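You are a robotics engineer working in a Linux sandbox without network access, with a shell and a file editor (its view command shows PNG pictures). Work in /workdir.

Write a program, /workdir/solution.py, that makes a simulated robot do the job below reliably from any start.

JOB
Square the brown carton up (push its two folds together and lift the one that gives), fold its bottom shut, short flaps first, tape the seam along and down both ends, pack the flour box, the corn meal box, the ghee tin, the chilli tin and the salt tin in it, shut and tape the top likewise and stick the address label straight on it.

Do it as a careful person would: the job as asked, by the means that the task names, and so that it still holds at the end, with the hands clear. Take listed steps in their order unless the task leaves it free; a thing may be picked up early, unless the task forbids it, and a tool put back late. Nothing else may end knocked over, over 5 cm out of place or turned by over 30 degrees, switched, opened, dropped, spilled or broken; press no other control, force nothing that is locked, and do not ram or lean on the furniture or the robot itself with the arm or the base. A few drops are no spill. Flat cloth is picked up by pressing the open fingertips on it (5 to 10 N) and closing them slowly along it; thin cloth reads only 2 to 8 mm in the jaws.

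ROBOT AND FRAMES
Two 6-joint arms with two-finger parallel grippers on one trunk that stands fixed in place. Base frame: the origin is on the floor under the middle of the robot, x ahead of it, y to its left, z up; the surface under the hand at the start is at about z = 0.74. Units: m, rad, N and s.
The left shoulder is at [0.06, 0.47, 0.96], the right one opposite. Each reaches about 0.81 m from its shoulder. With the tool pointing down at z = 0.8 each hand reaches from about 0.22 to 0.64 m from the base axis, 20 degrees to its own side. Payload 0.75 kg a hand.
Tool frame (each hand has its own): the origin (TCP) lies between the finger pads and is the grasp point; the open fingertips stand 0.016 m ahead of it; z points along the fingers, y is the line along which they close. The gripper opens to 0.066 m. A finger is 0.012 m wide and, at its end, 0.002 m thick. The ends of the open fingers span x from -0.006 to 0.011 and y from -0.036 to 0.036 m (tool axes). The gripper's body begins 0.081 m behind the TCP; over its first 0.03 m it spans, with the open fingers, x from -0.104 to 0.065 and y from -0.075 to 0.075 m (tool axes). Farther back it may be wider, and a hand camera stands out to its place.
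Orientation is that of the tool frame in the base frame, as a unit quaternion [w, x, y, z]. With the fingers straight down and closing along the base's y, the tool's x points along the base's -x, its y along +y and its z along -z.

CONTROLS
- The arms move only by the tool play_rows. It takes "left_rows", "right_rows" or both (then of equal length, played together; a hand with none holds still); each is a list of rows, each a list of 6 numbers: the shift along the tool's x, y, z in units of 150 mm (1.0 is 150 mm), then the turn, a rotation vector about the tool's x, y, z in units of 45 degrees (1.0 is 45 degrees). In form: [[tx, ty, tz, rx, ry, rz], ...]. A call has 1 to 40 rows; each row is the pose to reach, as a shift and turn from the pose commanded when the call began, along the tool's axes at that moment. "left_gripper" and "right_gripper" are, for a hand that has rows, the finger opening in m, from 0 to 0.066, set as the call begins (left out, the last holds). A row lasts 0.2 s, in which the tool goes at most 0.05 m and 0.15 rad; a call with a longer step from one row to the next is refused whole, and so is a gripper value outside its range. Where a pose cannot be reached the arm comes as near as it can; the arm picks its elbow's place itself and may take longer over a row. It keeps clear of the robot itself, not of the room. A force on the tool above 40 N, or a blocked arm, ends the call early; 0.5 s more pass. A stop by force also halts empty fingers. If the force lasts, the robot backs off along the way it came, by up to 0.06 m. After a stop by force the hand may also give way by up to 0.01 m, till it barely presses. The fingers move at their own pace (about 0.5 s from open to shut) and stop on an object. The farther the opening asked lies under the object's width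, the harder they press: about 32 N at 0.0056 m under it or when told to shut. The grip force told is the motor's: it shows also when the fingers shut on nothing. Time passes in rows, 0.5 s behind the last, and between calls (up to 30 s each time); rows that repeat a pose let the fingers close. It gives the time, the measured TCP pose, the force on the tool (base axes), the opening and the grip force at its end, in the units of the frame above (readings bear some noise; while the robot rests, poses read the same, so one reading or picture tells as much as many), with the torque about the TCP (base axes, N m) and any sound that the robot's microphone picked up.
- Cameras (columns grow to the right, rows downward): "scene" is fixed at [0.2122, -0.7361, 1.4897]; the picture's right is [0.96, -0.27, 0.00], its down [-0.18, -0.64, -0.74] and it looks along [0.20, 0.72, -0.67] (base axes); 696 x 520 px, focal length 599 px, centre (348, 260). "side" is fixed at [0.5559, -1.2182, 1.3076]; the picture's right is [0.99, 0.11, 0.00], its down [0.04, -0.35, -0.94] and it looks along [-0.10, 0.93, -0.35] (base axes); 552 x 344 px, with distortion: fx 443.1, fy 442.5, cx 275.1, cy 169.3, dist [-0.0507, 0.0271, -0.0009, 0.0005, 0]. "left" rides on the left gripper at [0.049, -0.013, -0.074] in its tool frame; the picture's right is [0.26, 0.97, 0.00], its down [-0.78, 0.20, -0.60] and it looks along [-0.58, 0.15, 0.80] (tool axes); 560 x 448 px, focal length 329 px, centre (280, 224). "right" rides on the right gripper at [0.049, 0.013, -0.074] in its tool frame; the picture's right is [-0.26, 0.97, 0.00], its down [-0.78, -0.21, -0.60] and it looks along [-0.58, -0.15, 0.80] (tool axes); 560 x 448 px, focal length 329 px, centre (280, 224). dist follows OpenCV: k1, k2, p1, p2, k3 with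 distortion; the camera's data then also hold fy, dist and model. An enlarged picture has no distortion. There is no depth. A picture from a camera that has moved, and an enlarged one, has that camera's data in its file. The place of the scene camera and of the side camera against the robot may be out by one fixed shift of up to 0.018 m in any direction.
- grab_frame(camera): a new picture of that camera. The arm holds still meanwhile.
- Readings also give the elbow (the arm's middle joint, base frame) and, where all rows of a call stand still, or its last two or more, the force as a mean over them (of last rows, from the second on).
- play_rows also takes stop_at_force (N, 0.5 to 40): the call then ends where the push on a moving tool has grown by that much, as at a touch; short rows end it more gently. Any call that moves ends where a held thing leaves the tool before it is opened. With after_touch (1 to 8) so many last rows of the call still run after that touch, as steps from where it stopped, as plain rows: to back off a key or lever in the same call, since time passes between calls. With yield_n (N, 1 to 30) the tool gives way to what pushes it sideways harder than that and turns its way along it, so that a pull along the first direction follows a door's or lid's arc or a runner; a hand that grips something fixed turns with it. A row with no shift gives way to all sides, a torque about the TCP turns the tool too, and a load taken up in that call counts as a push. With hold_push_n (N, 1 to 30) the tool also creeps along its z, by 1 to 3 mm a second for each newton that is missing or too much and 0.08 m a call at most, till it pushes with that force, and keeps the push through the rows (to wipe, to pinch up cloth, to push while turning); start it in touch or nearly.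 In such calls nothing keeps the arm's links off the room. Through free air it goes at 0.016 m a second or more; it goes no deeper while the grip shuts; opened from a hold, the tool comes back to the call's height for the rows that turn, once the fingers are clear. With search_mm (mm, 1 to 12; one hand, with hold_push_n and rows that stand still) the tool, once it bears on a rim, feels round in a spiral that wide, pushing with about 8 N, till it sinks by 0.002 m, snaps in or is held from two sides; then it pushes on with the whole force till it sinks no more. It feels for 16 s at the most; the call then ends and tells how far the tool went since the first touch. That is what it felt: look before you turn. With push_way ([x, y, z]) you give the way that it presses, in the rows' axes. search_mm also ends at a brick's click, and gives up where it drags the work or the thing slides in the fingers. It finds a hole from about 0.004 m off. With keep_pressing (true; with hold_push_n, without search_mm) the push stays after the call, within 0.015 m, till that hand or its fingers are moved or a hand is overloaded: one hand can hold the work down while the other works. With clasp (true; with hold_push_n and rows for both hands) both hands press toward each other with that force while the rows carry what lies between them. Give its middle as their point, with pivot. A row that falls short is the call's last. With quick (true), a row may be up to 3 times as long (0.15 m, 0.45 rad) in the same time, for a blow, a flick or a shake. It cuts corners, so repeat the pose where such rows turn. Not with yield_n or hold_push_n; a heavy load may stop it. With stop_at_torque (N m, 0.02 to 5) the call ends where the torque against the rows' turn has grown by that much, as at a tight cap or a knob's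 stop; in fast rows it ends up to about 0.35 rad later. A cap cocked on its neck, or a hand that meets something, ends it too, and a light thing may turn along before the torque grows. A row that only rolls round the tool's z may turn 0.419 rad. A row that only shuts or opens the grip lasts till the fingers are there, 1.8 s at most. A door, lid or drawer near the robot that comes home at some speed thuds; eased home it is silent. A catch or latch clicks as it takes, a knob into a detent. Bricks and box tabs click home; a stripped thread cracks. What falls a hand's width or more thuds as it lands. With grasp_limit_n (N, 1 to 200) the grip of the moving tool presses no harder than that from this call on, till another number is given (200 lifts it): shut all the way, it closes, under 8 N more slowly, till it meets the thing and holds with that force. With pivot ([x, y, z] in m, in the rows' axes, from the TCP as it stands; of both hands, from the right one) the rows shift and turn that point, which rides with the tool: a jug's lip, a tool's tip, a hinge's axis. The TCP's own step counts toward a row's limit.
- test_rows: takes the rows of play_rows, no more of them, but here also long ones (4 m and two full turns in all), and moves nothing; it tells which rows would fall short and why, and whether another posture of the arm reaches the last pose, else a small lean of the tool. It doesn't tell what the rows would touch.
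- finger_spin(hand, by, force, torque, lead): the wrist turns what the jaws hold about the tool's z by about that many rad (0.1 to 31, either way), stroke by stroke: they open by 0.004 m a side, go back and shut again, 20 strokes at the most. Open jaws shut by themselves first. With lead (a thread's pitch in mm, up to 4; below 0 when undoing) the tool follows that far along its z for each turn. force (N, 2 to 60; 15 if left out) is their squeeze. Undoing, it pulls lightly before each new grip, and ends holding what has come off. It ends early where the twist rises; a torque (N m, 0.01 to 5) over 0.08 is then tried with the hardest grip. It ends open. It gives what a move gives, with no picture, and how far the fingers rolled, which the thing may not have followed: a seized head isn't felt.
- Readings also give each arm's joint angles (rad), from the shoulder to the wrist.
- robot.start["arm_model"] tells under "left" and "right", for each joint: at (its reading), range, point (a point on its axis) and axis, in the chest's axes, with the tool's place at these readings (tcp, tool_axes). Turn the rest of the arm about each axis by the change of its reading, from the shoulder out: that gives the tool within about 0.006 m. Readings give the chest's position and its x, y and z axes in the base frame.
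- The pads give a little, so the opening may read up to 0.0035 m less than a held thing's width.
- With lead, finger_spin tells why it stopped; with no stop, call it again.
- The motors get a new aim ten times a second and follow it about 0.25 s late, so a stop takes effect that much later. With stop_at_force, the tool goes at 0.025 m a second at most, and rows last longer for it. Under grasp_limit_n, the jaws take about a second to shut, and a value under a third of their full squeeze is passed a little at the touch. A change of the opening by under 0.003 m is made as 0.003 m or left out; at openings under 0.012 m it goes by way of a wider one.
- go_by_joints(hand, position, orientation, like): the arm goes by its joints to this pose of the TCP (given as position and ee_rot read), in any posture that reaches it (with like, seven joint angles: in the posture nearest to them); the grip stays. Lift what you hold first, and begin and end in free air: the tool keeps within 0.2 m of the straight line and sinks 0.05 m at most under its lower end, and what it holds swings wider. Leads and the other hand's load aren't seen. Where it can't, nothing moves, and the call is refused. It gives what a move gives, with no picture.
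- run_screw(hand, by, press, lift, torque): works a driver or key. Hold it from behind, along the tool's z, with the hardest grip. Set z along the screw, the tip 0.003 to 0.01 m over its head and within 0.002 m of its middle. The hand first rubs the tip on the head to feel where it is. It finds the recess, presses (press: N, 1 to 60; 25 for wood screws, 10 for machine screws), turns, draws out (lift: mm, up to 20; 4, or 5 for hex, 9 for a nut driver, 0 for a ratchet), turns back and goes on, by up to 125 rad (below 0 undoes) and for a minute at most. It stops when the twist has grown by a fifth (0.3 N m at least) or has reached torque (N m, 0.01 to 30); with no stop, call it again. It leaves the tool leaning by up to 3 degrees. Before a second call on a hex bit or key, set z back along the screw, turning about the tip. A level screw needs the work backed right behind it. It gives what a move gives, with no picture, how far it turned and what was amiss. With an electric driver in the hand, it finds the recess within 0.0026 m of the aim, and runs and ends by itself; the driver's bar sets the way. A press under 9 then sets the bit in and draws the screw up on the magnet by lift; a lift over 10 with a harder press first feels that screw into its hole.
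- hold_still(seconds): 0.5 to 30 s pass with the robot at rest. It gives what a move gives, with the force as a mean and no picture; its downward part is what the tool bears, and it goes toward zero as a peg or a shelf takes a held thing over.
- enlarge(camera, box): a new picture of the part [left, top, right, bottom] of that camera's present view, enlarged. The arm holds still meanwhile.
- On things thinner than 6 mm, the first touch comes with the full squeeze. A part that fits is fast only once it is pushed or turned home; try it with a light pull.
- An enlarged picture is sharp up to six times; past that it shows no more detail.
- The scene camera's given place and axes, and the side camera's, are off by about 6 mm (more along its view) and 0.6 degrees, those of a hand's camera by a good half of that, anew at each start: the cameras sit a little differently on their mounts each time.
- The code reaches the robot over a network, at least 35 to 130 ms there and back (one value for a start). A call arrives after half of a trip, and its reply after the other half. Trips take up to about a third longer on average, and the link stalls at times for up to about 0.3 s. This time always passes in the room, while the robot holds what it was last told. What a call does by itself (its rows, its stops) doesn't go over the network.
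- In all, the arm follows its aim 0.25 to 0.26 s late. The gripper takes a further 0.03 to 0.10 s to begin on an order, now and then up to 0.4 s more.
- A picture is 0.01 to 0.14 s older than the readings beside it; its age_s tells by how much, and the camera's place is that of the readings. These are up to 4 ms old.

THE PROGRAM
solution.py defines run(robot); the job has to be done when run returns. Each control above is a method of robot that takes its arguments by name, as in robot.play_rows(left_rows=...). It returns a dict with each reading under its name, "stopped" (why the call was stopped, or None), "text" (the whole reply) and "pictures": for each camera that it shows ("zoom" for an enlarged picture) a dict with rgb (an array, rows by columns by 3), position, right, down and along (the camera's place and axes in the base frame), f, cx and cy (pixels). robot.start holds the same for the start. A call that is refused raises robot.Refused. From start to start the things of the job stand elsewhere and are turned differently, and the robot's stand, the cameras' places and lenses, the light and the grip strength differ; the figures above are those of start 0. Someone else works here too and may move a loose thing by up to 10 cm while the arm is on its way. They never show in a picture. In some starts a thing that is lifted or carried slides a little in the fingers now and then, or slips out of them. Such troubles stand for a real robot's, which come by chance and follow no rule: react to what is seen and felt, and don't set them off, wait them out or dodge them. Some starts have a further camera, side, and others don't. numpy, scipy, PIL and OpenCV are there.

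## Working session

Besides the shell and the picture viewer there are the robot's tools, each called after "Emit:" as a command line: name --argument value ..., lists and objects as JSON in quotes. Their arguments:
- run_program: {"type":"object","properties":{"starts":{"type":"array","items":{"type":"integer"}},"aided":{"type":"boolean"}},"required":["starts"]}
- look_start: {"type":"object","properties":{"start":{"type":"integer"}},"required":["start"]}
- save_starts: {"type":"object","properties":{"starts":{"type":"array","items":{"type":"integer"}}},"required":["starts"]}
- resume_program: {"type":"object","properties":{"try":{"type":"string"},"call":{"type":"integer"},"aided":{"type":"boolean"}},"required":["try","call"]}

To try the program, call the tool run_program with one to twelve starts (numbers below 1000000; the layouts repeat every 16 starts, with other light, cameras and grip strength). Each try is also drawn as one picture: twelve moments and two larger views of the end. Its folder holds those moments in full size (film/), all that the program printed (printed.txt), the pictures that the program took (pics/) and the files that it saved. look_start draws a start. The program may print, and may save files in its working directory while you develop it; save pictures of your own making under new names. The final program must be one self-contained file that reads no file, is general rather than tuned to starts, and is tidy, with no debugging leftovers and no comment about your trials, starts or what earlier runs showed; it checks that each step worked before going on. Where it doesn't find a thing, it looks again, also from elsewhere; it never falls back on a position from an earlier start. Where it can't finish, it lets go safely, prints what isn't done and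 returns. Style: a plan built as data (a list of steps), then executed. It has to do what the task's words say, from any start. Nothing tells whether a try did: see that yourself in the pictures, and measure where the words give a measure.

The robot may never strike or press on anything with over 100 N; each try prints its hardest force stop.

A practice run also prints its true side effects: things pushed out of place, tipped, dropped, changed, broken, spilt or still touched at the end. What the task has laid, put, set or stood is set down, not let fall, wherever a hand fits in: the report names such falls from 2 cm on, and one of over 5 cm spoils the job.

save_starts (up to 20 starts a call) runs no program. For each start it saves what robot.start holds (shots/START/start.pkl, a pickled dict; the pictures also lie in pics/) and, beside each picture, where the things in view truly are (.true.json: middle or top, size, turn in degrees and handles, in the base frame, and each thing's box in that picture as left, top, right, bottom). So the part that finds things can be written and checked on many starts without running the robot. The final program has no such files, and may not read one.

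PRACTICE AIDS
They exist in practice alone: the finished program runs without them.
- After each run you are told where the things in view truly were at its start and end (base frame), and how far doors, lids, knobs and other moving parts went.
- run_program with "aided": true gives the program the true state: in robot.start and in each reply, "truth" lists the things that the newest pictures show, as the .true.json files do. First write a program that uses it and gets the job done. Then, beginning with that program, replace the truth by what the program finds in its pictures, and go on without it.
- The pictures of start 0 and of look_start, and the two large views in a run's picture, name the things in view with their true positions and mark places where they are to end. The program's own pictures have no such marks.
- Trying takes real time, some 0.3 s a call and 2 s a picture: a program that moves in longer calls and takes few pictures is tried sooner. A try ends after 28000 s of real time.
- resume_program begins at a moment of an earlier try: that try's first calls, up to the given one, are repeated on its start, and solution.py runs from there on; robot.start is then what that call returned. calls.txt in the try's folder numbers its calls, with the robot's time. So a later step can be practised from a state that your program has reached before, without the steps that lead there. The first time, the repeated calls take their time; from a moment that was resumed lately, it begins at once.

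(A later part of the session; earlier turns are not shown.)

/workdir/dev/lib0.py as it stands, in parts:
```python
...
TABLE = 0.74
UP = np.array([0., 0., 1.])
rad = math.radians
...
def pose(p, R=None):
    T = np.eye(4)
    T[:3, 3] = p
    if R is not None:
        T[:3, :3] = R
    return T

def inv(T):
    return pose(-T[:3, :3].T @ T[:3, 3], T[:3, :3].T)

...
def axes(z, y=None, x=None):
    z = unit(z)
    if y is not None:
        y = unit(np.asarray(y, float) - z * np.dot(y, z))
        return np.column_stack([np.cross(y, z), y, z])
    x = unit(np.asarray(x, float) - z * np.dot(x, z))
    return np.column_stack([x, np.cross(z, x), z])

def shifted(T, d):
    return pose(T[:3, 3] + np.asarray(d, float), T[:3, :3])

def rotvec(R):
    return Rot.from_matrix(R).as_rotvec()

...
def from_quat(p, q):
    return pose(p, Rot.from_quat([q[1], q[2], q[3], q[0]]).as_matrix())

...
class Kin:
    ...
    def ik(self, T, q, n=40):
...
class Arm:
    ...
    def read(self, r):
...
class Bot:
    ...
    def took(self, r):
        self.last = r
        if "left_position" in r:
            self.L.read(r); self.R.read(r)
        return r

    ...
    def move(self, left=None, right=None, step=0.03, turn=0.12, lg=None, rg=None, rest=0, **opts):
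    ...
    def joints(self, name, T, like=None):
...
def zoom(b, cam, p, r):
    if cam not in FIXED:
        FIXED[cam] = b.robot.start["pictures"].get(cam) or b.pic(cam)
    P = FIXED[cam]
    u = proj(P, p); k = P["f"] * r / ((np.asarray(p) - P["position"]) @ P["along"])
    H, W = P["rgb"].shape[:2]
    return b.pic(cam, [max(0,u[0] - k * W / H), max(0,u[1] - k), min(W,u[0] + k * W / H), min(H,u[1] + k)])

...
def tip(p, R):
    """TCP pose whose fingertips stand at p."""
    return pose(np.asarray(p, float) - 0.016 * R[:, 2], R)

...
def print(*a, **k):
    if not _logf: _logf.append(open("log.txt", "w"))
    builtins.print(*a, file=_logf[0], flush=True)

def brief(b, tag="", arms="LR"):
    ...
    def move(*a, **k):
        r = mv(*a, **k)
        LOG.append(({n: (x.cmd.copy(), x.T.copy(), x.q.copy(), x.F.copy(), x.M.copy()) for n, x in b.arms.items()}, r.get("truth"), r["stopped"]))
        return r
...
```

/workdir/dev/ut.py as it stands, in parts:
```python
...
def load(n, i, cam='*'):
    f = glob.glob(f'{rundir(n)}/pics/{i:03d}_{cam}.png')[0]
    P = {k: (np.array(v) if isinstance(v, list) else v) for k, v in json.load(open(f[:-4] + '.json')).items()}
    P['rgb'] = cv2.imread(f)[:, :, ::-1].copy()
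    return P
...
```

```bash
cd /workdir; cat dev/e3.py; cat dev/e4.py; cat dev/mk.sh; cat dev/lg; cat dev/mont.py; cat dev/ut.py; ls start0/pics shots/8 shots/8/pics
```

```text
def main(b):
    robot = b.robot
    T = {t["name"]: t for t in robot.start["truth"]}
    c = T["brown carton"]; yaw = rad(c["yaw"])
    ex = np.array([math.cos(yaw), math.sin(yaw), 0]); ey = np.cross(UP, ex)
    o = np.array(c["centre"]); o[2] = TABLE
    RL = axes(-UP + 0.25 * ex, x=-ex)
    RL2 = axes(-UP + 0.95 * ex, x=-ex)
    RR = axes(-UP - 0.45 * ex, x=ex)
    RR2 = axes(-UP - 1.2 * ex, x=ex)
    lp = o - 0.125 * ex; rp = o + 0.275 * ex
    b.move(left=tip(lp + 0.1 * UP, RL), right=tip(rp + 0.1 * UP, RR), lg=0.04, rg=0.04)
    b.move(left=tip(lp + 0.02 * UP, RL), right=tip(rp + 0.02 * UP, RR))
    b.move(left=tip(lp + 0.003 * UP, RL), right=tip(rp + 0.003 * UP, RR), step=0.005)
    d = 0.040
    b.move(left=tip(lp + d * ex + 0.003 * UP, RL), right=tip(rp - d * ex + 0.003 * UP, RR), step=0.004); brief(b, f"{d:.3f}"); carton_state(b)
    h = rp - d * ex - 0.15 * ex + 0.003 * UP
    arc = lambda a, R=RR: tip(h + 0.15 * (math.cos(rad(a)) * ex + math.sin(rad(a)) * UP), R)
    b.move(right=[arc(a) for a in (10, 20, 30, 40)], step=0.008); brief(b); zoom(b, "scene", o + 0.07 * ex, 0.2); carton_state(b)
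    b.move(left=tip(lp + 0.025 * ex + 0.006 * UP, RL2), step=0.008); brief(b); carton_state(b)
    h += 0.015 * ex
    for a in (55, 70, 80, 90):
        b.move(right=arc(a), step=0.006); brief(b, f"a{a}"); carton_state(b)
    zoom(b, "scene", o + 0.07 * ex, 0.2)
    b.move(right=shifted(b.R.cmd, 0.15 * ex + 0.03 * UP), step=0.01); brief(b); carton_state(b)
    zoom(b, "scene", o + 0.07 * ex, 0.2)
    for i in range(3):
        b.took(robot.hold_still(seconds=5)); carton_state(b)
def main(b):
    robot = b.robot
    G = flat([0.506, -0.183, 0.769], rad(-1))
    be = rad(30)
    Rt = axes([math.sin(be), 0, -math.cos(be)], y=[0, 1, 0])
    H = tip([-0.040, -0.0167, -0.026], Rt)   # tool in gun frame
    T = G @ H
    b.move(right=shifted(T, 0.12 * UP), rg=0.05)
    b.move(right=T @ pose([0, 0, -0.05])); b.move(right=T, step=0.01); brief(b, "at", "R")
    b.move(rg=0.0, rest=5); brief(b, "shut", "R"); b.pic("right"); gun_in_hand(b, H)
    b.move(right=shifted(T, 0.12 * UP), step=0.015); brief(b, "lift", "R"); gun_in_hand(b, H)
    b.move(right=shifted(T, 0.25 * UP), step=0.02)
    be = rad(35)
    H = tip([-0.045, -0.0167, -0.026], axes([math.sin(be), 0, -math.cos(be)], y=[0, 1, 0]))
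    RL = axes([0, -0.5, -1], x=[0, 1, 0])
    b.move(left=[tip([0.44, 0.2, 0.85], RL), tip([0.44, 0.2, 0.74], RL)], lg=0.03, step=0.02)
    W = lambda x, z, phi: gun_at([x, -0.03, z], rad(phi)) @ H
    b.move(right=W(0.46, 0.83, 10), step=0.02, turn=0.1); brief(b, "hang", "R");  gun_in_hand(b, H)
    for z in (0.77, 0.75, 0.74):
        b.move(right=W(0.46, z, 10), step=0.005); brief(b, f"z{z}", "R"); gun_in_hand(b, H)
    zoom(b, "scene", [0.42, -0.03, 0.79], 0.1)
    for x in (0.44, 0.42, 0.39, 0.36):
        b.move(right=W(x, z, 10), step=0.006); brief(b, f"x{x}", "R"); gun_in_hand(b, H)
    zoom(b, "scene", [0.42, -0.03, 0.79], 0.1); zoom(b, "side", [0.42, -0.03, 0.79], 0.12)
    for phi in (-20, -35, -45, -55):
        b.move(right=W(x, z + 0.01, phi), step=0.01, turn=0.05); brief(b, f"phi{phi}", "R"); gun_in_hand(b, H)
    zoom(b, "side", [0.42, -0.03, 0.79], 0.12)
    b.move(right=W(x - 0.03, z + 0.05, phi), step=0.006); brief(b, f"off", "R"); gun_in_hand(b, H)
    zoom(b, "side", [0.42, -0.03, 0.79], 0.12)
    b.move(right=W(x - 0.03, z + 0.09, 0), step=0.01); brief(b, f"off", "R"); gun_in_hand(b, H)
    zoom(b, "scene", [0.42, -0.03, 0.79], 0.1); zoom(b, "side", [0.42, -0.03, 0.79], 0.12)
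#!/bin/bash
cd /workdir/dev; cat "$@" > /workdir/solution.py; python3 -m py_compile /workdir/solution.py
#!/bin/bash
d=$(ls -d /workdir/runs/* | tail -${2:-1} | head -1); cut -c1-${1:-220} $d/log.txt
#!/usr/bin/env python3
"""mont.py RUN [-c cols] [-s scale] ids...  -> /tmp/m.png ; ids are picture numbers or ranges a-b, or f (film)"""
import sys, glob, cv2, numpy as np, os
a = sys.argv[1:]
run = a.pop(0)
runs = sorted(glob.glob('/workdir/runs/*'))
d = runs[-1] if run == 'l' else runs[int(run)] if run.startswith('-') else glob.glob(f'/workdir/runs/{int(run):03d}_*')[0]
cols, s, out = 2, 1.0, '/tmp/m.png'
while a and a[0] in ('-c', '-s', '-o'):
    k, v = a.pop(0), a.pop(0)
    if k == '-c': cols = int(v)
    elif k == '-s': s = float(v)
    else: out = v
fs = []
for x in a or ['1-999']:
    if x == 'f': fs += sorted(glob.glob(d + '/film/*.png')); continue
    if not x[0].isdigit(): fs += sorted(glob.glob(d + '/' + x)); continue
    lo, hi = (x.split('-') + [x])[:2] if '-' in x else (x, x)
    for i in range(int(lo), int(hi) + 1):
        fs += sorted(glob.glob(f'{d}/pics/{i:03d}_*.png'))
ims = []
for f in fs:
    im = cv2.imread(f)
    if s != 1: im = cv2.resize(im, None, fx=s, fy=s, interpolation=cv2.INTER_AREA)
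    cv2.putText(im, os.path.basename(f)[:-4], (4, 16), 0, 0.55, (0, 255, 255), 2)
    ims.append(im)
H, W = max(i.shape[0] for i in ims), max(i.shape[1] for i in ims)
M = np.zeros((H * ((len(ims) + cols - 1) // cols), W * min(cols, len(ims)), 3), np.uint8)
for k, im in enumerate(ims):
    M[k // cols * H:k // cols * H + im.shape[0], k % cols * W:k % cols * W + im.shape[1]] = im
cv2.imwrite(out, M); print(d, len(ims), M.shape)
import json, glob, cv2, numpy as np, pickle, os
def rundir(n):
    runs = sorted(glob.glob('/workdir/runs/*'))
    return runs[n] if n < 0 else glob.glob(f'/workdir/runs/{n:03d}_*')[0]
def load(n, i, cam='*'):
    f = glob.glob(f'{rundir(n)}/pics/{i:03d}_{cam}.png')[0]
    P = {k: (np.array(v) if isinstance(v, list) else v) for k, v in json.load(open(f[:-4] + '.json')).items()}
    P['rgb'] = cv2.imread(f)[:, :, ::-1].copy()
    return P
def back(P, uv, z):
    d = P['along'] + (uv[0] - P['cx']) / P['f'] * P['right'] + (uv[1] - P['cy']) / P['f'] * P['down']
    return P['position'] + d * (z - P['position'][2]) / d[2]
def ortho(P, o, ex, ey, w, h, res):
    u, v = np.meshgrid(np.arange(-w / 2, w / 2, res), np.arange(h / 2, -h / 2, -res))
    d = np.asarray(o) + u[..., None] * np.asarray(ex) + v[..., None] * np.asarray(ey) - P['position']
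    z = d @ P['along']
    return cv2.remap(P['rgb'], (P['cx'] + P['f'] * (d @ P['right']) / z).astype('f4'), (P['cy'] + P['f'] * (d @ P['down']) / z).astype('f4'), cv2.INTER_CUBIC)
def grid(im, w, h, res, step=0.01):
    im = im.copy(); o = im.copy()
    for k in range(-int(w / 2 / step), int(w / 2 / step) + 1):
        x = int((k * step + w / 2) / res); cv2.line(o, (x, 0), (x, im.shape[0]), (0, 255, 255) if k % 5 else (255, 255, 0), 1)
        if k % 5 == 0: cv2.putText(im, f'{k*step*1000:.0f}', (x + 2, 12), 0, 0.4, (255, 255, 255), 1)
    for k in range(-int(h / 2 / step), int(h / 2 / step) + 1):
        y = int((h / 2 - k * step) / res); cv2.line(o, (0, y), (im.shape[1], y), (0, 255, 255) if k % 5 else (255, 255, 0), 1)
        if k % 5 == 0: cv2.putText(im, f'{k*step*1000:.0f}', (2, y - 2), 0, 0.4, (255, 255, 255), 1)
    return cv2.addWeighted(im, 0.75, o, 0.25, 0)
def save(im, f='/tmp/m.png'):
    cv2.imwrite(f, im[:, :, ::-1] if im.ndim == 3 else im)
shots/8:
pics
start.pkl

shots/8/pics:
000_left.json
000_left.png
000_left.true.json
000_right.json
000_right.png
000_right.true.json
000_scene.json
000_scene.png
000_scene.true.json
000_side.json
000_side.png
000_side.true.json

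start0/pics:
000_left.json
000_left.png
000_right.json
000_right.png
000_scene.json
000_scene.png
000_side.json
000_side.png
```

View /workdir/start0/pics/000_scene.png

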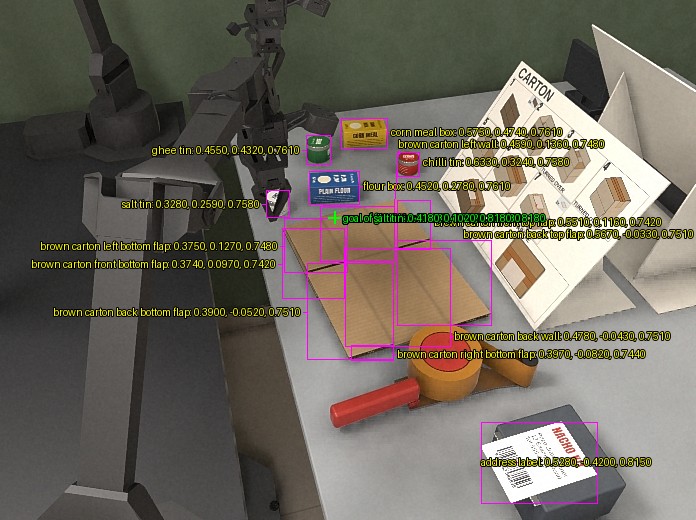

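```bash
cd /workdir; python3 -c "
import json
for t in json.load(open('shots/8/pics/000_scene.true.json')): print(t)
" | cut -c1-600; ls runs/002_start0 runs/002_start0/pics runs/003_start0/pics runs/004_start4/pics; cat runs/007_start8/printed.txt | head -30
```

```text
time_s
things
runs/002_start0:
calls.txt
film
film.png
pics
printed.txt
solution.py

runs/002_start0/pics:
000_left.json
000_left.png
000_right.json
000_right.png
000_scene.json
000_scene.png
000_side.json
000_side.png
001_zoom.json
001_zoom.png
002_zoom.json
002_zoom.png
003_zoom.json
003_zoom.png
004_zoom.json
004_zoom.png
005_zoom.json
005_zoom.png

runs/003_start0/pics:
000_left.json
000_left.png
000_right.json
000_right.png
000_scene.json
000_scene.png
000_side.json
000_side.png
003_left.json
003_left.png
004_zoom.json
004_zoom.png
005_zoom.json
005_zoom.png
009_right.json
009_right.png
010_zoom.json
010_zoom.png
012_right.json
012_right.png
013_zoom.json
013_zoom.png
016_right.json
016_right.png
017_zoom.json
017_zoom.png
019_right.json
019_right.png
020_zoom.json
020_zoom.png

runs/004_start4/pics:
000_left.json
000_left.png
000_right.json
000_right.png
000_scene.json
000_scene.png
000_side.json
000_side.png
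003_zoom.json
003_zoom.png
005_zoom.json
005_zoom.png
008_zoom.json
008_zoom.png
009_left.json
009_left.png
```

```bash
cd /workdir; python3 - <<'E'
import cv2, numpy as np
ims=[cv2.resize(cv2.imread(f'shots/{i}/pics/000_scene.png'),(464,347),interpolation=cv2.INTER_AREA) for i in range(16)]
for i,im in enumerate(ims): cv2.putText(im,str(i),(5,20),0,0.7,(0,255,255),2)
M=np.vstack([np.hstack(ims[r*4:r*4+4]) for r in range(4)])
cv2.imwrite('/tmp/m.png',M)
E
```

```text
(no output)
```

View /tmp/m.png

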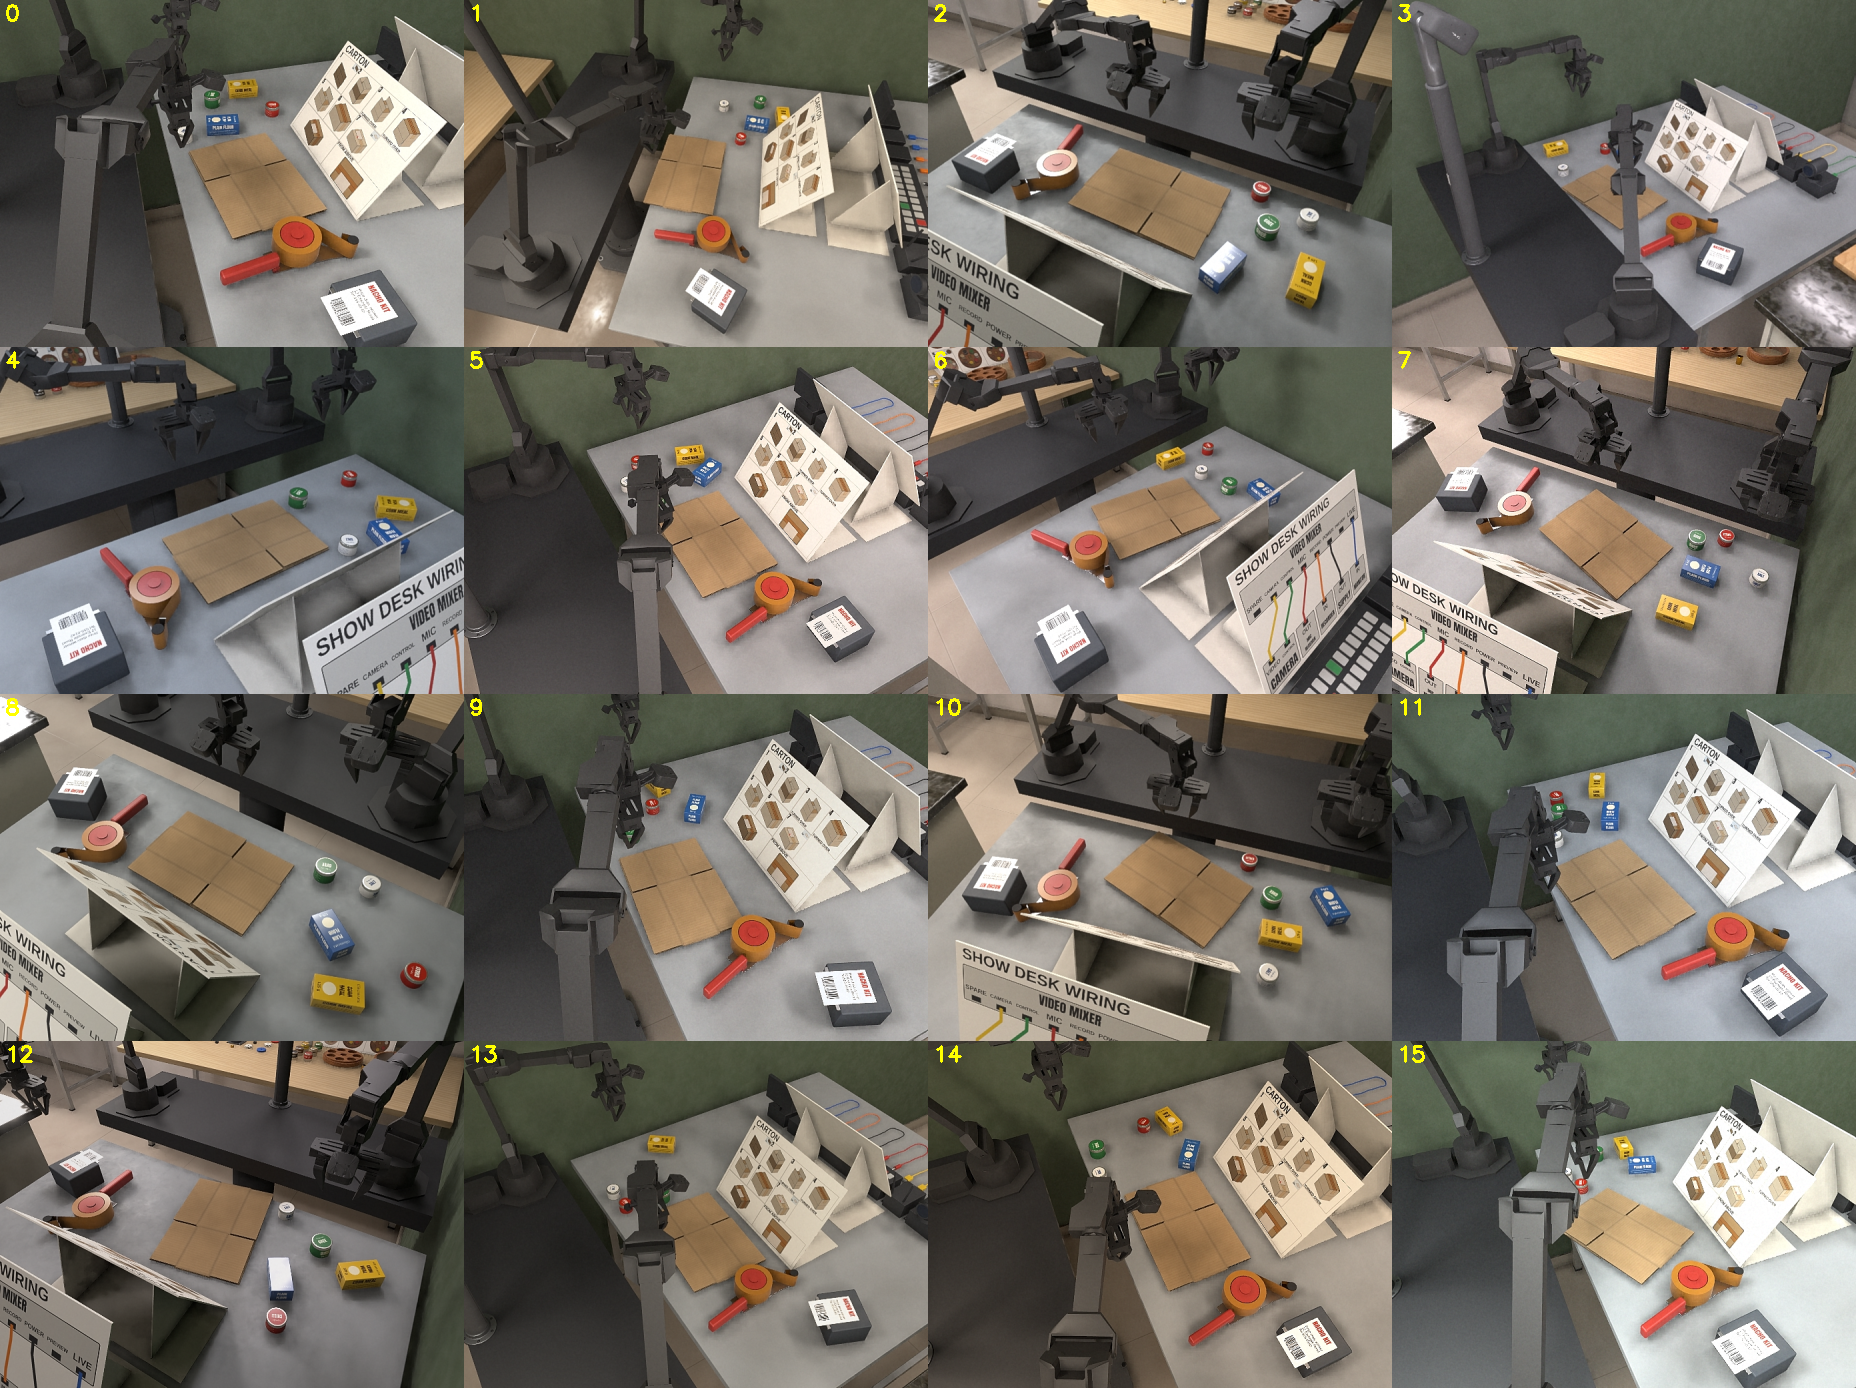

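```bash
cd /workdir; python3 -c "
import json
for t in json.load(open('shots/8/pics/000_scene.true.json'))['things']: 
    t.pop('box',None); print(t)
" | cut -c1-520; python3 dev/mont.py 3 -c 2 4 5
```

```text
{'name': 'brown carton', 'centre': [0.438, 0.176, 0.742], 'size': [0.21, 0.101, 0.004], 'yaw': -90.0, 'tilt': 0, 'foot_top_z': [0.74, 0.743]}
{'name': 'flour box', 'centre': [0.456, 0.448, 0.761], 'size': [0.054, 0.1, 0.042], 'yaw': -35.0, 'tilt': 0, 'foot_top_z': [0.74, 0.782]}
{'name': 'brown carton inside', 'top': [0.394, 0.176, 0.818], 'size': [0.198, 0.138], 'yaw': -90.0}
{'name': 'corn meal box', 'centre': [0.575, 0.519, 0.761], 'size': [0.054, 0.1, 0.042], 'yaw': 24.0, 'tilt': 0, 'foot_top_z': [0.74, 0.782]}
{'name': 'ghee tin', 'centre': [0.298, 0.356, 0.761], 'size': [0.054, 0.054, 0.042], 'yaw': -72.0, 'tilt': 0, 'foot_top_z': [0.74, 0.782]}
{'name': 'chilli tin', 'centre': [0.446, 0.635, 0.758], 'size': [0.046, 0.046, 0.036], 'yaw': -171.0, 'tilt': 0, 'foot_top_z': [0.74, 0.776]}
{'name': 'salt tin', 'centre': [0.28, 0.47, 0.758], 'size': [0.046, 0.046, 0.036], 'yaw': 159.0, 'tilt': 0, 'foot_top_z': [0.74, 0.776]}
{'name': 'address label', 'centre': [0.438, -0.37, 0.815], 'size': [0.076, 0.114, 0.0], 'yaw': -64.0, 'tilt': 0, 'foot_top_z': [0.814, 0.816]}
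{'name': 'brown carton back bottom flap', 'centre': [0.35, 0.026, 0.751], 'handles': [[0.32, -0.008, 0.751]], 'moves': 'turns', 'axis': [0.0, -1.0, 0.0], 'pivot': [0.388, 0.026, 0.751], 'now': 0.0, 'shut_open': [90.0, 0.0]}
{'name': 'brown carton right bottom flap', 'centre': [0.354, -0.004, 0.744], 'handles': [[0.324, 0.02, 0.744]], 'moves': 'turns', 'axis': [0.0, 1.0, -0.03], 'pivot': [0.392, -0.004, 0.744], 'now': -0.0, 'shut_open': [90.0, 0.0]}
{'name': 'brown carton front bottom flap', 'centre': [0.349, 0.176, 0.742], 'handles': [[0.32, 0.21, 0.742]], 'moves': 'turns', 'axis': [0.0, 1.0, 0.0], 'pivot': [0.388, 0.176, 0.742], 'now': 0.0, 'shut_open': [90.0, 0.0]}
{'name': 'brown carton back wall', 'centre': [0.439, 0.026, 0.751], 'moves': 'turns', 'axis': [-1.0, 0.0, 0.0], 'pivot': [0.439, -0.079, 0.749], 'now': 178.0, 'shut_open': [90.0, 0.0]}
{'name': 'brown carton left bottom flap', 'centre': [0.353, 0.206, 0.748], 'handles': [[0.324, 0.182, 0.749]], 'moves': 'turns', 'axis': [0.0, -1.0, 0.03], 'pivot': [0.392, 0.206, 0.748], 'now': 0.0, 'shut_open': [90.0, 0.0]}
{'name': 'brown carton right wall', 'centre': [0.439, -0.004, 0.744], 'moves': 'turns', 'axis': [-1.0, 0.0, 0.0], 'pivot': [0.438, 0.071, 0.743], 'now': 2.0, 'shut_open': [90.0, 0.0]}
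{'name': 'brown carton left wall', 'centre': [0.438, 0.206, 0.748], 'moves': 'turns', 'axis': [-1.0, 0.0, 0.0], 'pivot': [0.438, 0.131, 0.749], 'now': 2.0, 'shut_open': [90.0, 0.0]}
{'name': 'brown carton back top flap', 'centre': [0.527, 0.026, 0.751], 'handles': [[0.557, 0.026, 0.751]], 'moves': 'turns', 'axis': [0.0, 1.0, 0.0], 'pivot': [0.489, 0.026, 0.751], 'now': 0.0, 'shut_open': [90.0, 0.0]}
/workdir/runs/003_start0 2 (448, 1120, 3)
```

View /tmp/m.png

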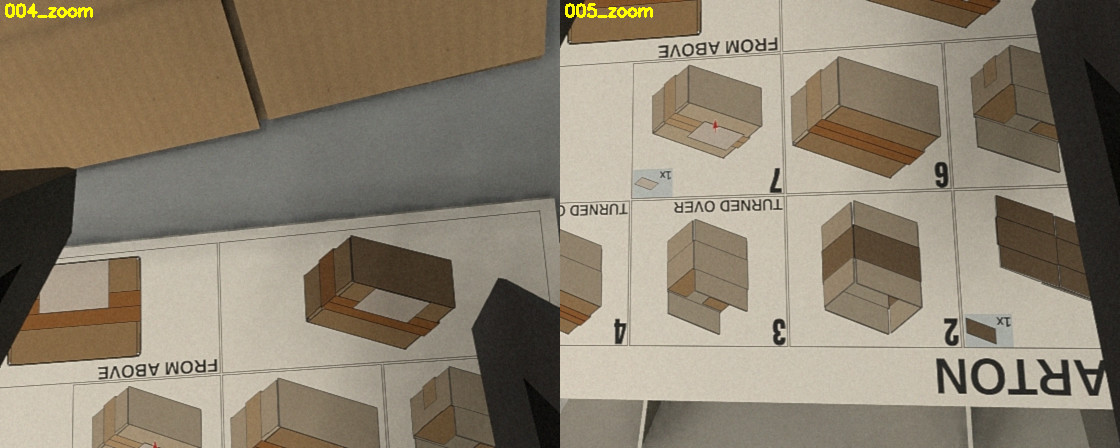

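```bash
cd /workdir; python3 dev/mont.py 3 -c 3 10 13 17 20 12 19; ls runs/008_start8/pics runs/009_start8/pics | grep png
```

```text
/workdir/runs/003_start0 6 (896, 1680, 3)
000_left.png
000_right.png
000_scene.png
000_side.png
002_right.png
007_right.png
009_zoom.png
010_zoom.png
016_right.png
017_zoom.png
018_zoom.png
025_zoom.png
030_zoom.png
031_right.png
037_zoom.png
041_zoom.png
042_zoom.png
000_left.png
000_right.png
000_scene.png
000_side.png
006_right.png
017_zoom.png
023_zoom.png
024_zoom.png
030_zoom.png
032_zoom.png
035_zoom.png
036_zoom.png
```

View /tmp/m.png

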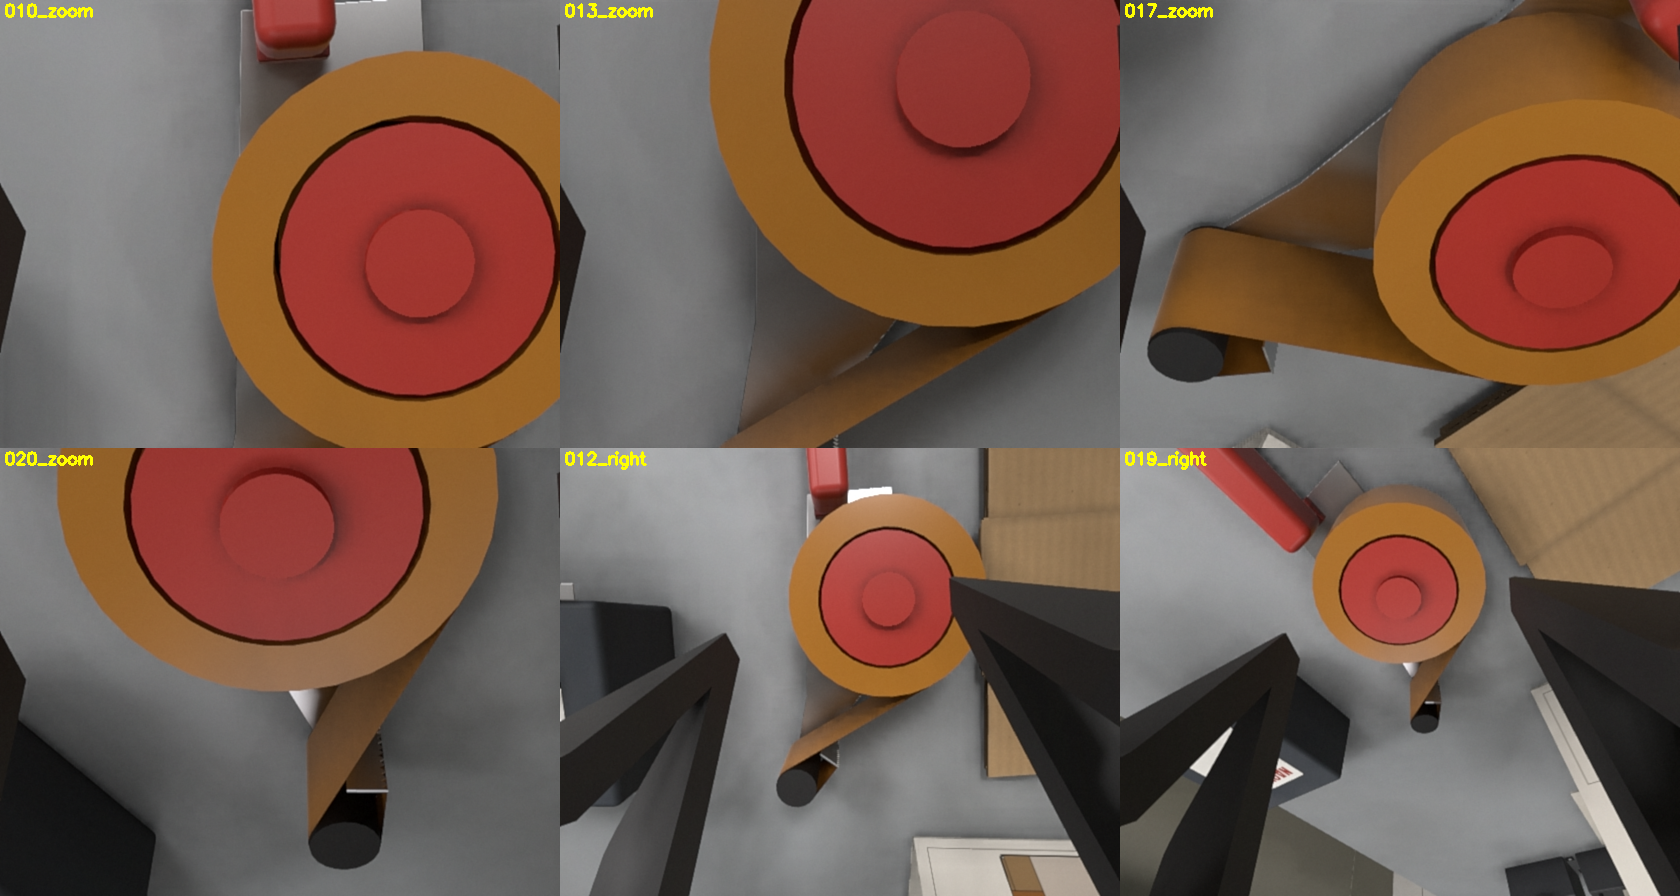

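```bash
cd /workdir; cat dev/e5.py; cat runs/010_start8/calls.txt | head -20 | cut -c1-250; cat dev/fit2.py | head -40
```

```text
def main(b):
    rng = np.random.default_rng(0)
    for i in range(36):
        tg = {}
        for n, sgn in (("left", 1), ("right", -1)):
            a = b.arms[n]
            while True:
                R = axes([rng.uniform(-.3, .9), -sgn * rng.uniform(0, 1.2), -1], y=[sgn * rng.uniform(0, 1), 1, 0])
                T = pose([rng.uniform(0.3, 0.5), sgn * rng.uniform(0.14, 0.4), rng.uniform(0.95, 1.1)], R)
                if i % 3: T = shifted(a.cmd, rng.normal(0, 0.008, 3))
                q, e = a.kin.ik(T, a.q)
                if e < 1e-3 and q[1] < 1.0 and 0.4 < q[4] < 2.0 and q[2] > 0.4: break
            tg[n] = T
        b.move(**tg, rest=3, step=0.04, turn=0.14)
    for i in range(3):
        b.joints("left", pose([0.35 + 0.05 * i, 0.3, 1.0], axes([0, 0, -1], y=[0, 1, 0]))); brief(b, "gj", "L")
        b.move(left=b.L.cmd, rest=3); brief(b, "rest", "L")
        b.took(b.robot.hold_still(seconds=5)); brief(b, "hold", "L")
    R = axes([0, 0, -1], y=[0, 1, 0])
    b.move(left=tip([0.4, 0.2, 0.79], R), lg=0); brief(b, "above", "L")
    b.move(left=tip([0.4, 0.2, 0.72], R), stop_at_force=8, step=0.004); brief(b, "touch", "L"); print(b.last["text"][:300])
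    b.move(left=b.L.cmd, rest=3); brief(b, "rest", "L")
    b.move(left=shifted(b.L.cmd, 0.05 * UP), rest=3); brief(b, "up", "L")
    b.move(left=shifted(b.L.cmd, -0.04 * UP), rest=3); brief(b, "down", "L")
    b.move(left=b.L.cmd, rest=15, hold_push_n=8); brief(b, "push", "L"); print(b.last["text"][:300])
    b.move(left=b.L.cmd, rest=3); brief(b, "rest", "L")
    b.move(left=shifted(b.L.cmd, 0.05 * UP), rest=3); brief(b, "up", "L")
1 3.7 s play_rows
2 5.1 s play_rows
3 6.5 s play_rows
4 9.1 s play_rows
5 10.5 s play_rows
6 11.8 s play_rows
7 14.2 s play_rows
8 15.6 s play_rows
9 17.0 s play_rows
10 19.8 s play_rows
11 21.2 s play_rows
12 22.6 s play_rows
13 25.4 s play_rows
14 26.8 s play_rows
15 28.1 s play_rows
16 30.7 s play_rows
17 32.1 s play_rows
18 33.5 s play_rows
19 35.5 s play_rows
20 36.9 s play_rows
import pickle, glob, sys
src=open('lib0.py').read().split('import builtins')[0]; exec(src)
s=pickle.load(open('../shots/8/start.pkl','rb'))
K={n:Kin(s['arm_model'][n],np.array(s['chest position'])) for n in('left','right')}
L=pickle.load(open(glob.glob('../runs/010*/calls.pkl')[0],'rb'))[:36]
for n in K:
    qp=np.array(s[n+'_joint angles'])[[0,1,3,4,5,6]]
    for rec,tr,st in L[:16]:
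            cmd,T,q,F,M=rec[n]
            Tf,pts,axs=K[n].fk(q)
            J=np.vstack([np.cross(axs,Tf[:3,3]-pts).T,axs.T])
            e=np.r_[cmd[:3,3]-T[:3,3],rotvec(cmd[:3,:3]@T[:3,:3].T)]
            f=lambda v,k:' '.join(f'{x*k:5.0f}' for x in v)
            print(n[0],'mv',f(q-qp,1000),'| dq',f(np.linalg.solve(J,e),1000),'| tau',f(-J.T@np.r_[F,M],100)); qp=q
```

```bash
cd /workdir/dev; cat > fit3.py <<'E'
import pickle, glob, sys
src=open('lib0.py').read().split('import builtins')[0]; exec(src)
s=pickle.load(open('../shots/8/start.pkl','rb'))
K={n:Kin(s['arm_model'][n],np.array(s['chest position'])) for n in('left','right')}
L=pickle.load(open(glob.glob('../runs/010*/calls.pkl')[0],'rb'))[:36]
for n in K:
  for H in (1,2):
    c1=from_quat(s[n+'_position'],s[n+'_ee_rot']); c=c1.copy(); Tm=c1.copy()
    out=[]
    for rec,tr,st in L:
        cmd,T,q,F,M=rec[n]
        D=inv(c1)@cmd; c1=cmd
        A=c[:3,:3] if H==1 else Tm[:3,:3]
        c=pose(c[:3,3]+A@D[:3,3], Rot.from_rotvec(A@rotvec(D[:3,:3])).as_matrix()@c[:3,:3])
        Tm=T
        out.append(np.r_[(T[:3,3]-c[:3,3])*1000,rotvec(T[:3,:3]@c[:3,:3].T)*1000])
    out=np.array(out)
    print(n,H); print(np.round(out[2::3]).astype(int).T)
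E
python3 fit3.py
```

```text
left 1
[[  0   3   2  -1   1  -4  -1  -2  -4  -3   2   1]
 [  1   1   1   1   0   1   0   4   0  -1   1   0]
 [ -4   1 -10  -3  -1 -13  -1  -5  -2  -1   1  -2]
 [  3  -2   7   0   4  10   0   9   0  -3   4   6]
 [  7  -5  17  10   1  26   7   1   9  13   2   2]
 [  6   5  -4  -4  -1  -5   4   3   0  -2   3  -2]]
left 2
[[  0   4   3  -2   1  -4  -3  -4  -6  -6   0  -1]
 [  1   1   0   0  -1   0  -1   4   0  -2   1   0]
 [ -4   2 -10  -4  -2 -14  -3  -7  -6  -7  -4  -7]
 [  3   3  12  -8   3   7  -5   5  -4  -1   0   7]
 [  7  -7  14  11   7  34  16  10  18  22   9   8]
 [  6   2  -6  -8   5  -7   8   6   4   1  12   6]]
right 1
[[-2 -5  1 -2  2  0 -5 -5 -1 -4 -2 -5]
 [-1 -2 -1 -4 -1  0 -2 -2  0 -2 -3 -2]
 [-9  0  0  0  0 -1 -2  0 -3 -1  0 -3]
 [19  9 15 11 20 21 17 21  6 15 19 18]
 [20  8  8  5 -1  5 11  6 10  4  2  7]
 [-5 -4  2 -1 -1 -3 -1  2 -1  1 -4  0]]
right 2
[[ -2  -5   0  -3   1  -1  -6  -6  -2  -4  -2  -5]
 [ -1  -2   0  -4  -1  -1  -1  -2   1  -1  -1  -1]
 [ -9  -4  -4  -4  -4  -3  -5  -4  -9  -6  -4  -7]
 [ 19   8  20   4  29  31  24  22   8  16  20  19]
 [ 20  -1   9  -2   2   2   1  13  -4  -1  -4  -8]
 [ -5 -18  -5 -24 -11  -9 -14  -8 -11 -10 -14  -4]]
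```

```bash
cd /workdir/dev; cat > lib1.py <<'E'

def truth(b):
    return {t["name"]: t for t in b.last.get("truth", [])}

def state(b, tag=""):
    T = truth(b)
    out = []
    for n, t in T.items():
        if n == "brown carton": out.append(f"C{np.round(np.array(t['centre'])*1000).astype(int).tolist()} y{t['yaw']:.0f} t{t['tilt']}")
        elif "carton" in n and "now" in t:
            w = n.split()[2:]
            out.append((w[0][0].upper() + ("" if w[1] == "wall" else w[1][0])) + f"={t['now']:.0f}")
    print("   ", tag, " ".join(sorted(out)))
    return T

def sync(b):
    for n, a in b.arms.items():
        b.joints(n, a.T.copy(), like=a.q)

def ok(a, Ts, q=None):
    q = a.q if q is None else q
    bad = []
    for i, T in enumerate([Ts] if isinstance(Ts, np.ndarray) else Ts):
        q, e = a.kin.ik(T, q)
        if e > 1e-3: bad.append((i, round(e, 3)))
    if bad: print("UNREACH", a.name, bad, np.round(q, 2))
    return q
E
cat > e6.py <<'E'
def square(b, o, yaw, over=130):
    ex = np.array([math.cos(yaw), math.sin(yaw), 0]); ey = np.cross(UP, ex)
    w = 0.04
    def left(th, d, z=0.003):
        t = rad(np.clip(th - 45, 8, 45))
        s = 0.15 * (1 - math.cos(rad(th)))
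        return tip(o + (s - 0.107 + d) * ex + z * UP, axes(-UP * math.cos(t) + ex * math.sin(t), x=-ex))
    def right(th, d, lift=0.0):
        t = rad(np.interp(th, [0, 40], [25, 38]))
        R = axes(-UP * math.cos(t) - ex * math.sin(t), x=-ey)
        a = rad(th)
        s = 0.15 * (1 - math.cos(min(a, math.pi / 2)))
        out = math.cos(a) * ex + math.sin(a) * UP
        E = o + (0.105 + s) * ex + 0.004 * UP + (0.153 - d) * out
        low = E - w * math.sin(t) * (UP + ex / math.tan(max(a, math.pi / 2 - t))) * min(1, th / 20)
        low[2] = max(low[2], TABLE + 0.003)
        return tip(low + w / 2 * (math.sin(t) * UP - math.cos(t) * ex) + lift * UP, R)
    b.move(left=left(0, -0.015, 0.1), right=right(0, -0.015, 0.1), lg=0.05, rg=w)
    b.move(left=left(0, -0.015, 0.02), right=right(0, -0.015, 0.02))
    b.move(left=left(0, -0.015), right=right(0, -0.015), step=0.005); brief(b, "down")
    b.move(left=left(0, 0.018), right=right(0, 0.018), step=0.005); brief(b, "push"); state(b)
    for ths in ([5, 10, 15, 20], [30, 40], [50, 60], [70, 80, 90]):
        d = lambda th: np.interp(th, [0, 20, 60], [0.018, 0.018, 0.008])
        b.move(left=[left(th, d(th)) for th in ths], right=[right(th, d(th)) for th in ths], step=0.008); brief(b, f"th{ths[-1]}"); state(b)
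        if ths[-1] in (20, 90): zoom(b, "scene", o + 0.12 * ex + 0.05 * UP, 0.2)
    b.move(left=shifted(b.L.cmd, -0.05 * ex + 0.04 * UP)); b.move(left=shifted(b.L.cmd, -0.08 * ex + 0.12 * UP)); brief(b, "left off"); state(b)
    for top in (110, 125, 135):
        b.move(right=[right(th, 0.008) for th in np.linspace(90, top, 5)], step=0.008); brief(b, f"th{top}", "R"); state(b)
        b.move(right=[right(th, 0.008 if th > 89 else 0) for th in np.linspace(top, 90, 5)], step=0.008); brief(b, f"back", "R"); state(b)
    b.move(right=right(90, 0, 0) @ pose([0, 0, -0.07]), step=0.01); brief(b, "off", "R"); state(b)
    zoom(b, "scene", o + 0.12 * ex + 0.05 * UP, 0.2)
    b.took(b.robot.hold_still(seconds=10)); state(b)

def main(b):
    T = truth(b); sync(b)
    c = T["brown carton"]; o = np.array(c["centre"]); o[2] = TABLE
    square(b, o, rad(c["yaw"]))
E
./mk.sh lib0.py lib1.py e6.py
```

```text
(no output)
```

Emit:
run_program --starts '[8]' --aided true

```text
start 8: the program ran to its end; ended at 52 s after 23 calls; force stops 2, the hardest at 40 N; side effects: none; picture: runs/011_start8/film.png
truly, at the start (base frame, m): brown carton middle [0.438, 0.176, 0.742], turned -90.0 degrees; flour box middle [0.456, 0.448, 0.761], turned -35.0 degrees; brown carton inside top [0.394, 0.176, 0.818], turned -90.0 degrees; corn meal box middle [0.575, 0.519, 0.761], turned 24.0 degrees; ghee tin middle [0.298, 0.356, 0.761], turned -72.0 degrees; chilli tin middle [0.446, 0.635, 0.758], turned -171.0 degrees; salt tin middle [0.28, 0.47, 0.758], turned 159.0 degrees; address label middle [0.438, -0.37, 0.815], turned -64.0 degrees; brown carton back bottom flap middle [0.35, 0.026, 0.751], turned to 0.0 degrees (shut 90.0, open 0.0); brown carton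 right bottom flap middle [0.354, -0.004, 0.744], turned to -0.0 degrees (shut 90.0, open 0.0); brown carton front bottom flap middle [0.349, 0.176, 0.742], turned to 0.0 degrees (shut 90.0, open 0.0); brown carton back wall middle [0.439, 0.026, 0.751], turned to 178.0 degrees (shut 90.0, open 0.0); brown carton left bottom flap middle [0.353, 0.206, 0.748], turned to 0.0 degrees (shut 90.0, open 0.0); brown carton right wall middle [0.439, -0.004, 0.744], turned to 2.0 degrees (shut 90.0, open 0.0); brown carton left wall middle [0.438, 0.206, 0.748], turned to 2.0 degrees (shut 90.0, open 0.0); brown carton back top flap middle [0.527, 0.026, 0.751], turned to 0.0 degrees (shut 90.0, open 0.0)
truly, at the end (base frame, m): brown carton middle [0.461, 0.201, 0.742], turned -95.0 degrees; flour box middle [0.456, 0.448, 0.761], turned -35.0 degrees; brown carton inside top [0.416, 0.205, 0.818], turned -95.0 degrees; corn meal box middle [0.575, 0.519, 0.761], turned 24.0 degrees; ghee tin middle [0.298, 0.356, 0.761], turned -72.0 degrees; chilli tin middle [0.446, 0.635, 0.758], turned -171.0 degrees; salt tin middle [0.28, 0.47, 0.758], turned 159.0 degrees; address label middle [0.438, -0.37, 0.815], turned -64.0 degrees; brown carton left wall middle [0.464, 0.231, 0.748], turned to 2.0 degrees (shut 90.0, open 0.0); brown carton left bottom flap middle [0.379, 0.239, 0.748], turned to 0.2 degrees (shut 90.0, open 0.0); brown carton left top flap middle [0.548, 0.223, 0.748], turned to 0.2 degrees (shut 90.0, open 0.0); red tape gun middle [0.506, -0.183, 0.769], turned -1.0 degrees; brown carton front bottom flap middle [0.372, 0.21, 0.742], turned to 0.1 degrees (shut 90.0, open 0.0); brown carton front top flap middle [0.549, 0.193, 0.742], turned to -0.0 degrees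 (shut 90.0, open 0.0); brown carton right wall middle [0.444, 0.022, 0.744], turned to 2.0 degrees (shut 90.0, open 0.0); brown carton right top flap middle [0.528, 0.014, 0.744], turned to 0.0 degrees (shut 90.0, open 0.0)
truly, parts that move: brown carton back bottom flap turns from 90 (shut) to 0 (open) degrees: 0 at the start, 0 to 0.4 on the way, 0.4 at the end; brown carton right bottom flap turns from 90 (shut) to 0 (open) degrees: -0 at the start, -0 to -0 on the way, -0 at the end; brown carton front bottom flap turns from 90 (shut) to 0 (open) degrees: 0 at the start, 0 to 0.1 on the way, 0.1 at the end; brown carton back wall turns from 90 (shut) to 0 (open) degrees: 178 at the start, 178 to 178 on the way, 178 at the end; brown carton left bottom flap turns from 90 (shut) to 0 (open) degrees: 0 at the start, 0 to 0.2 on the way, 0.2 at the end; brown carton right wall turns from 90 (shut) to 0 (open) degrees: 2 at the start, 2 to 2 on the way, 2 at the end; brown carton left wall turns from 90 (shut) to 0 (open) degrees: 2 at the start, 2 to 2 on the way, 2 at the end; brown carton back top flap turns from 90 (shut) to 0 (open) degrees: 0 at the start, 0 to 0.3 on the way, 0.3 at the end
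```

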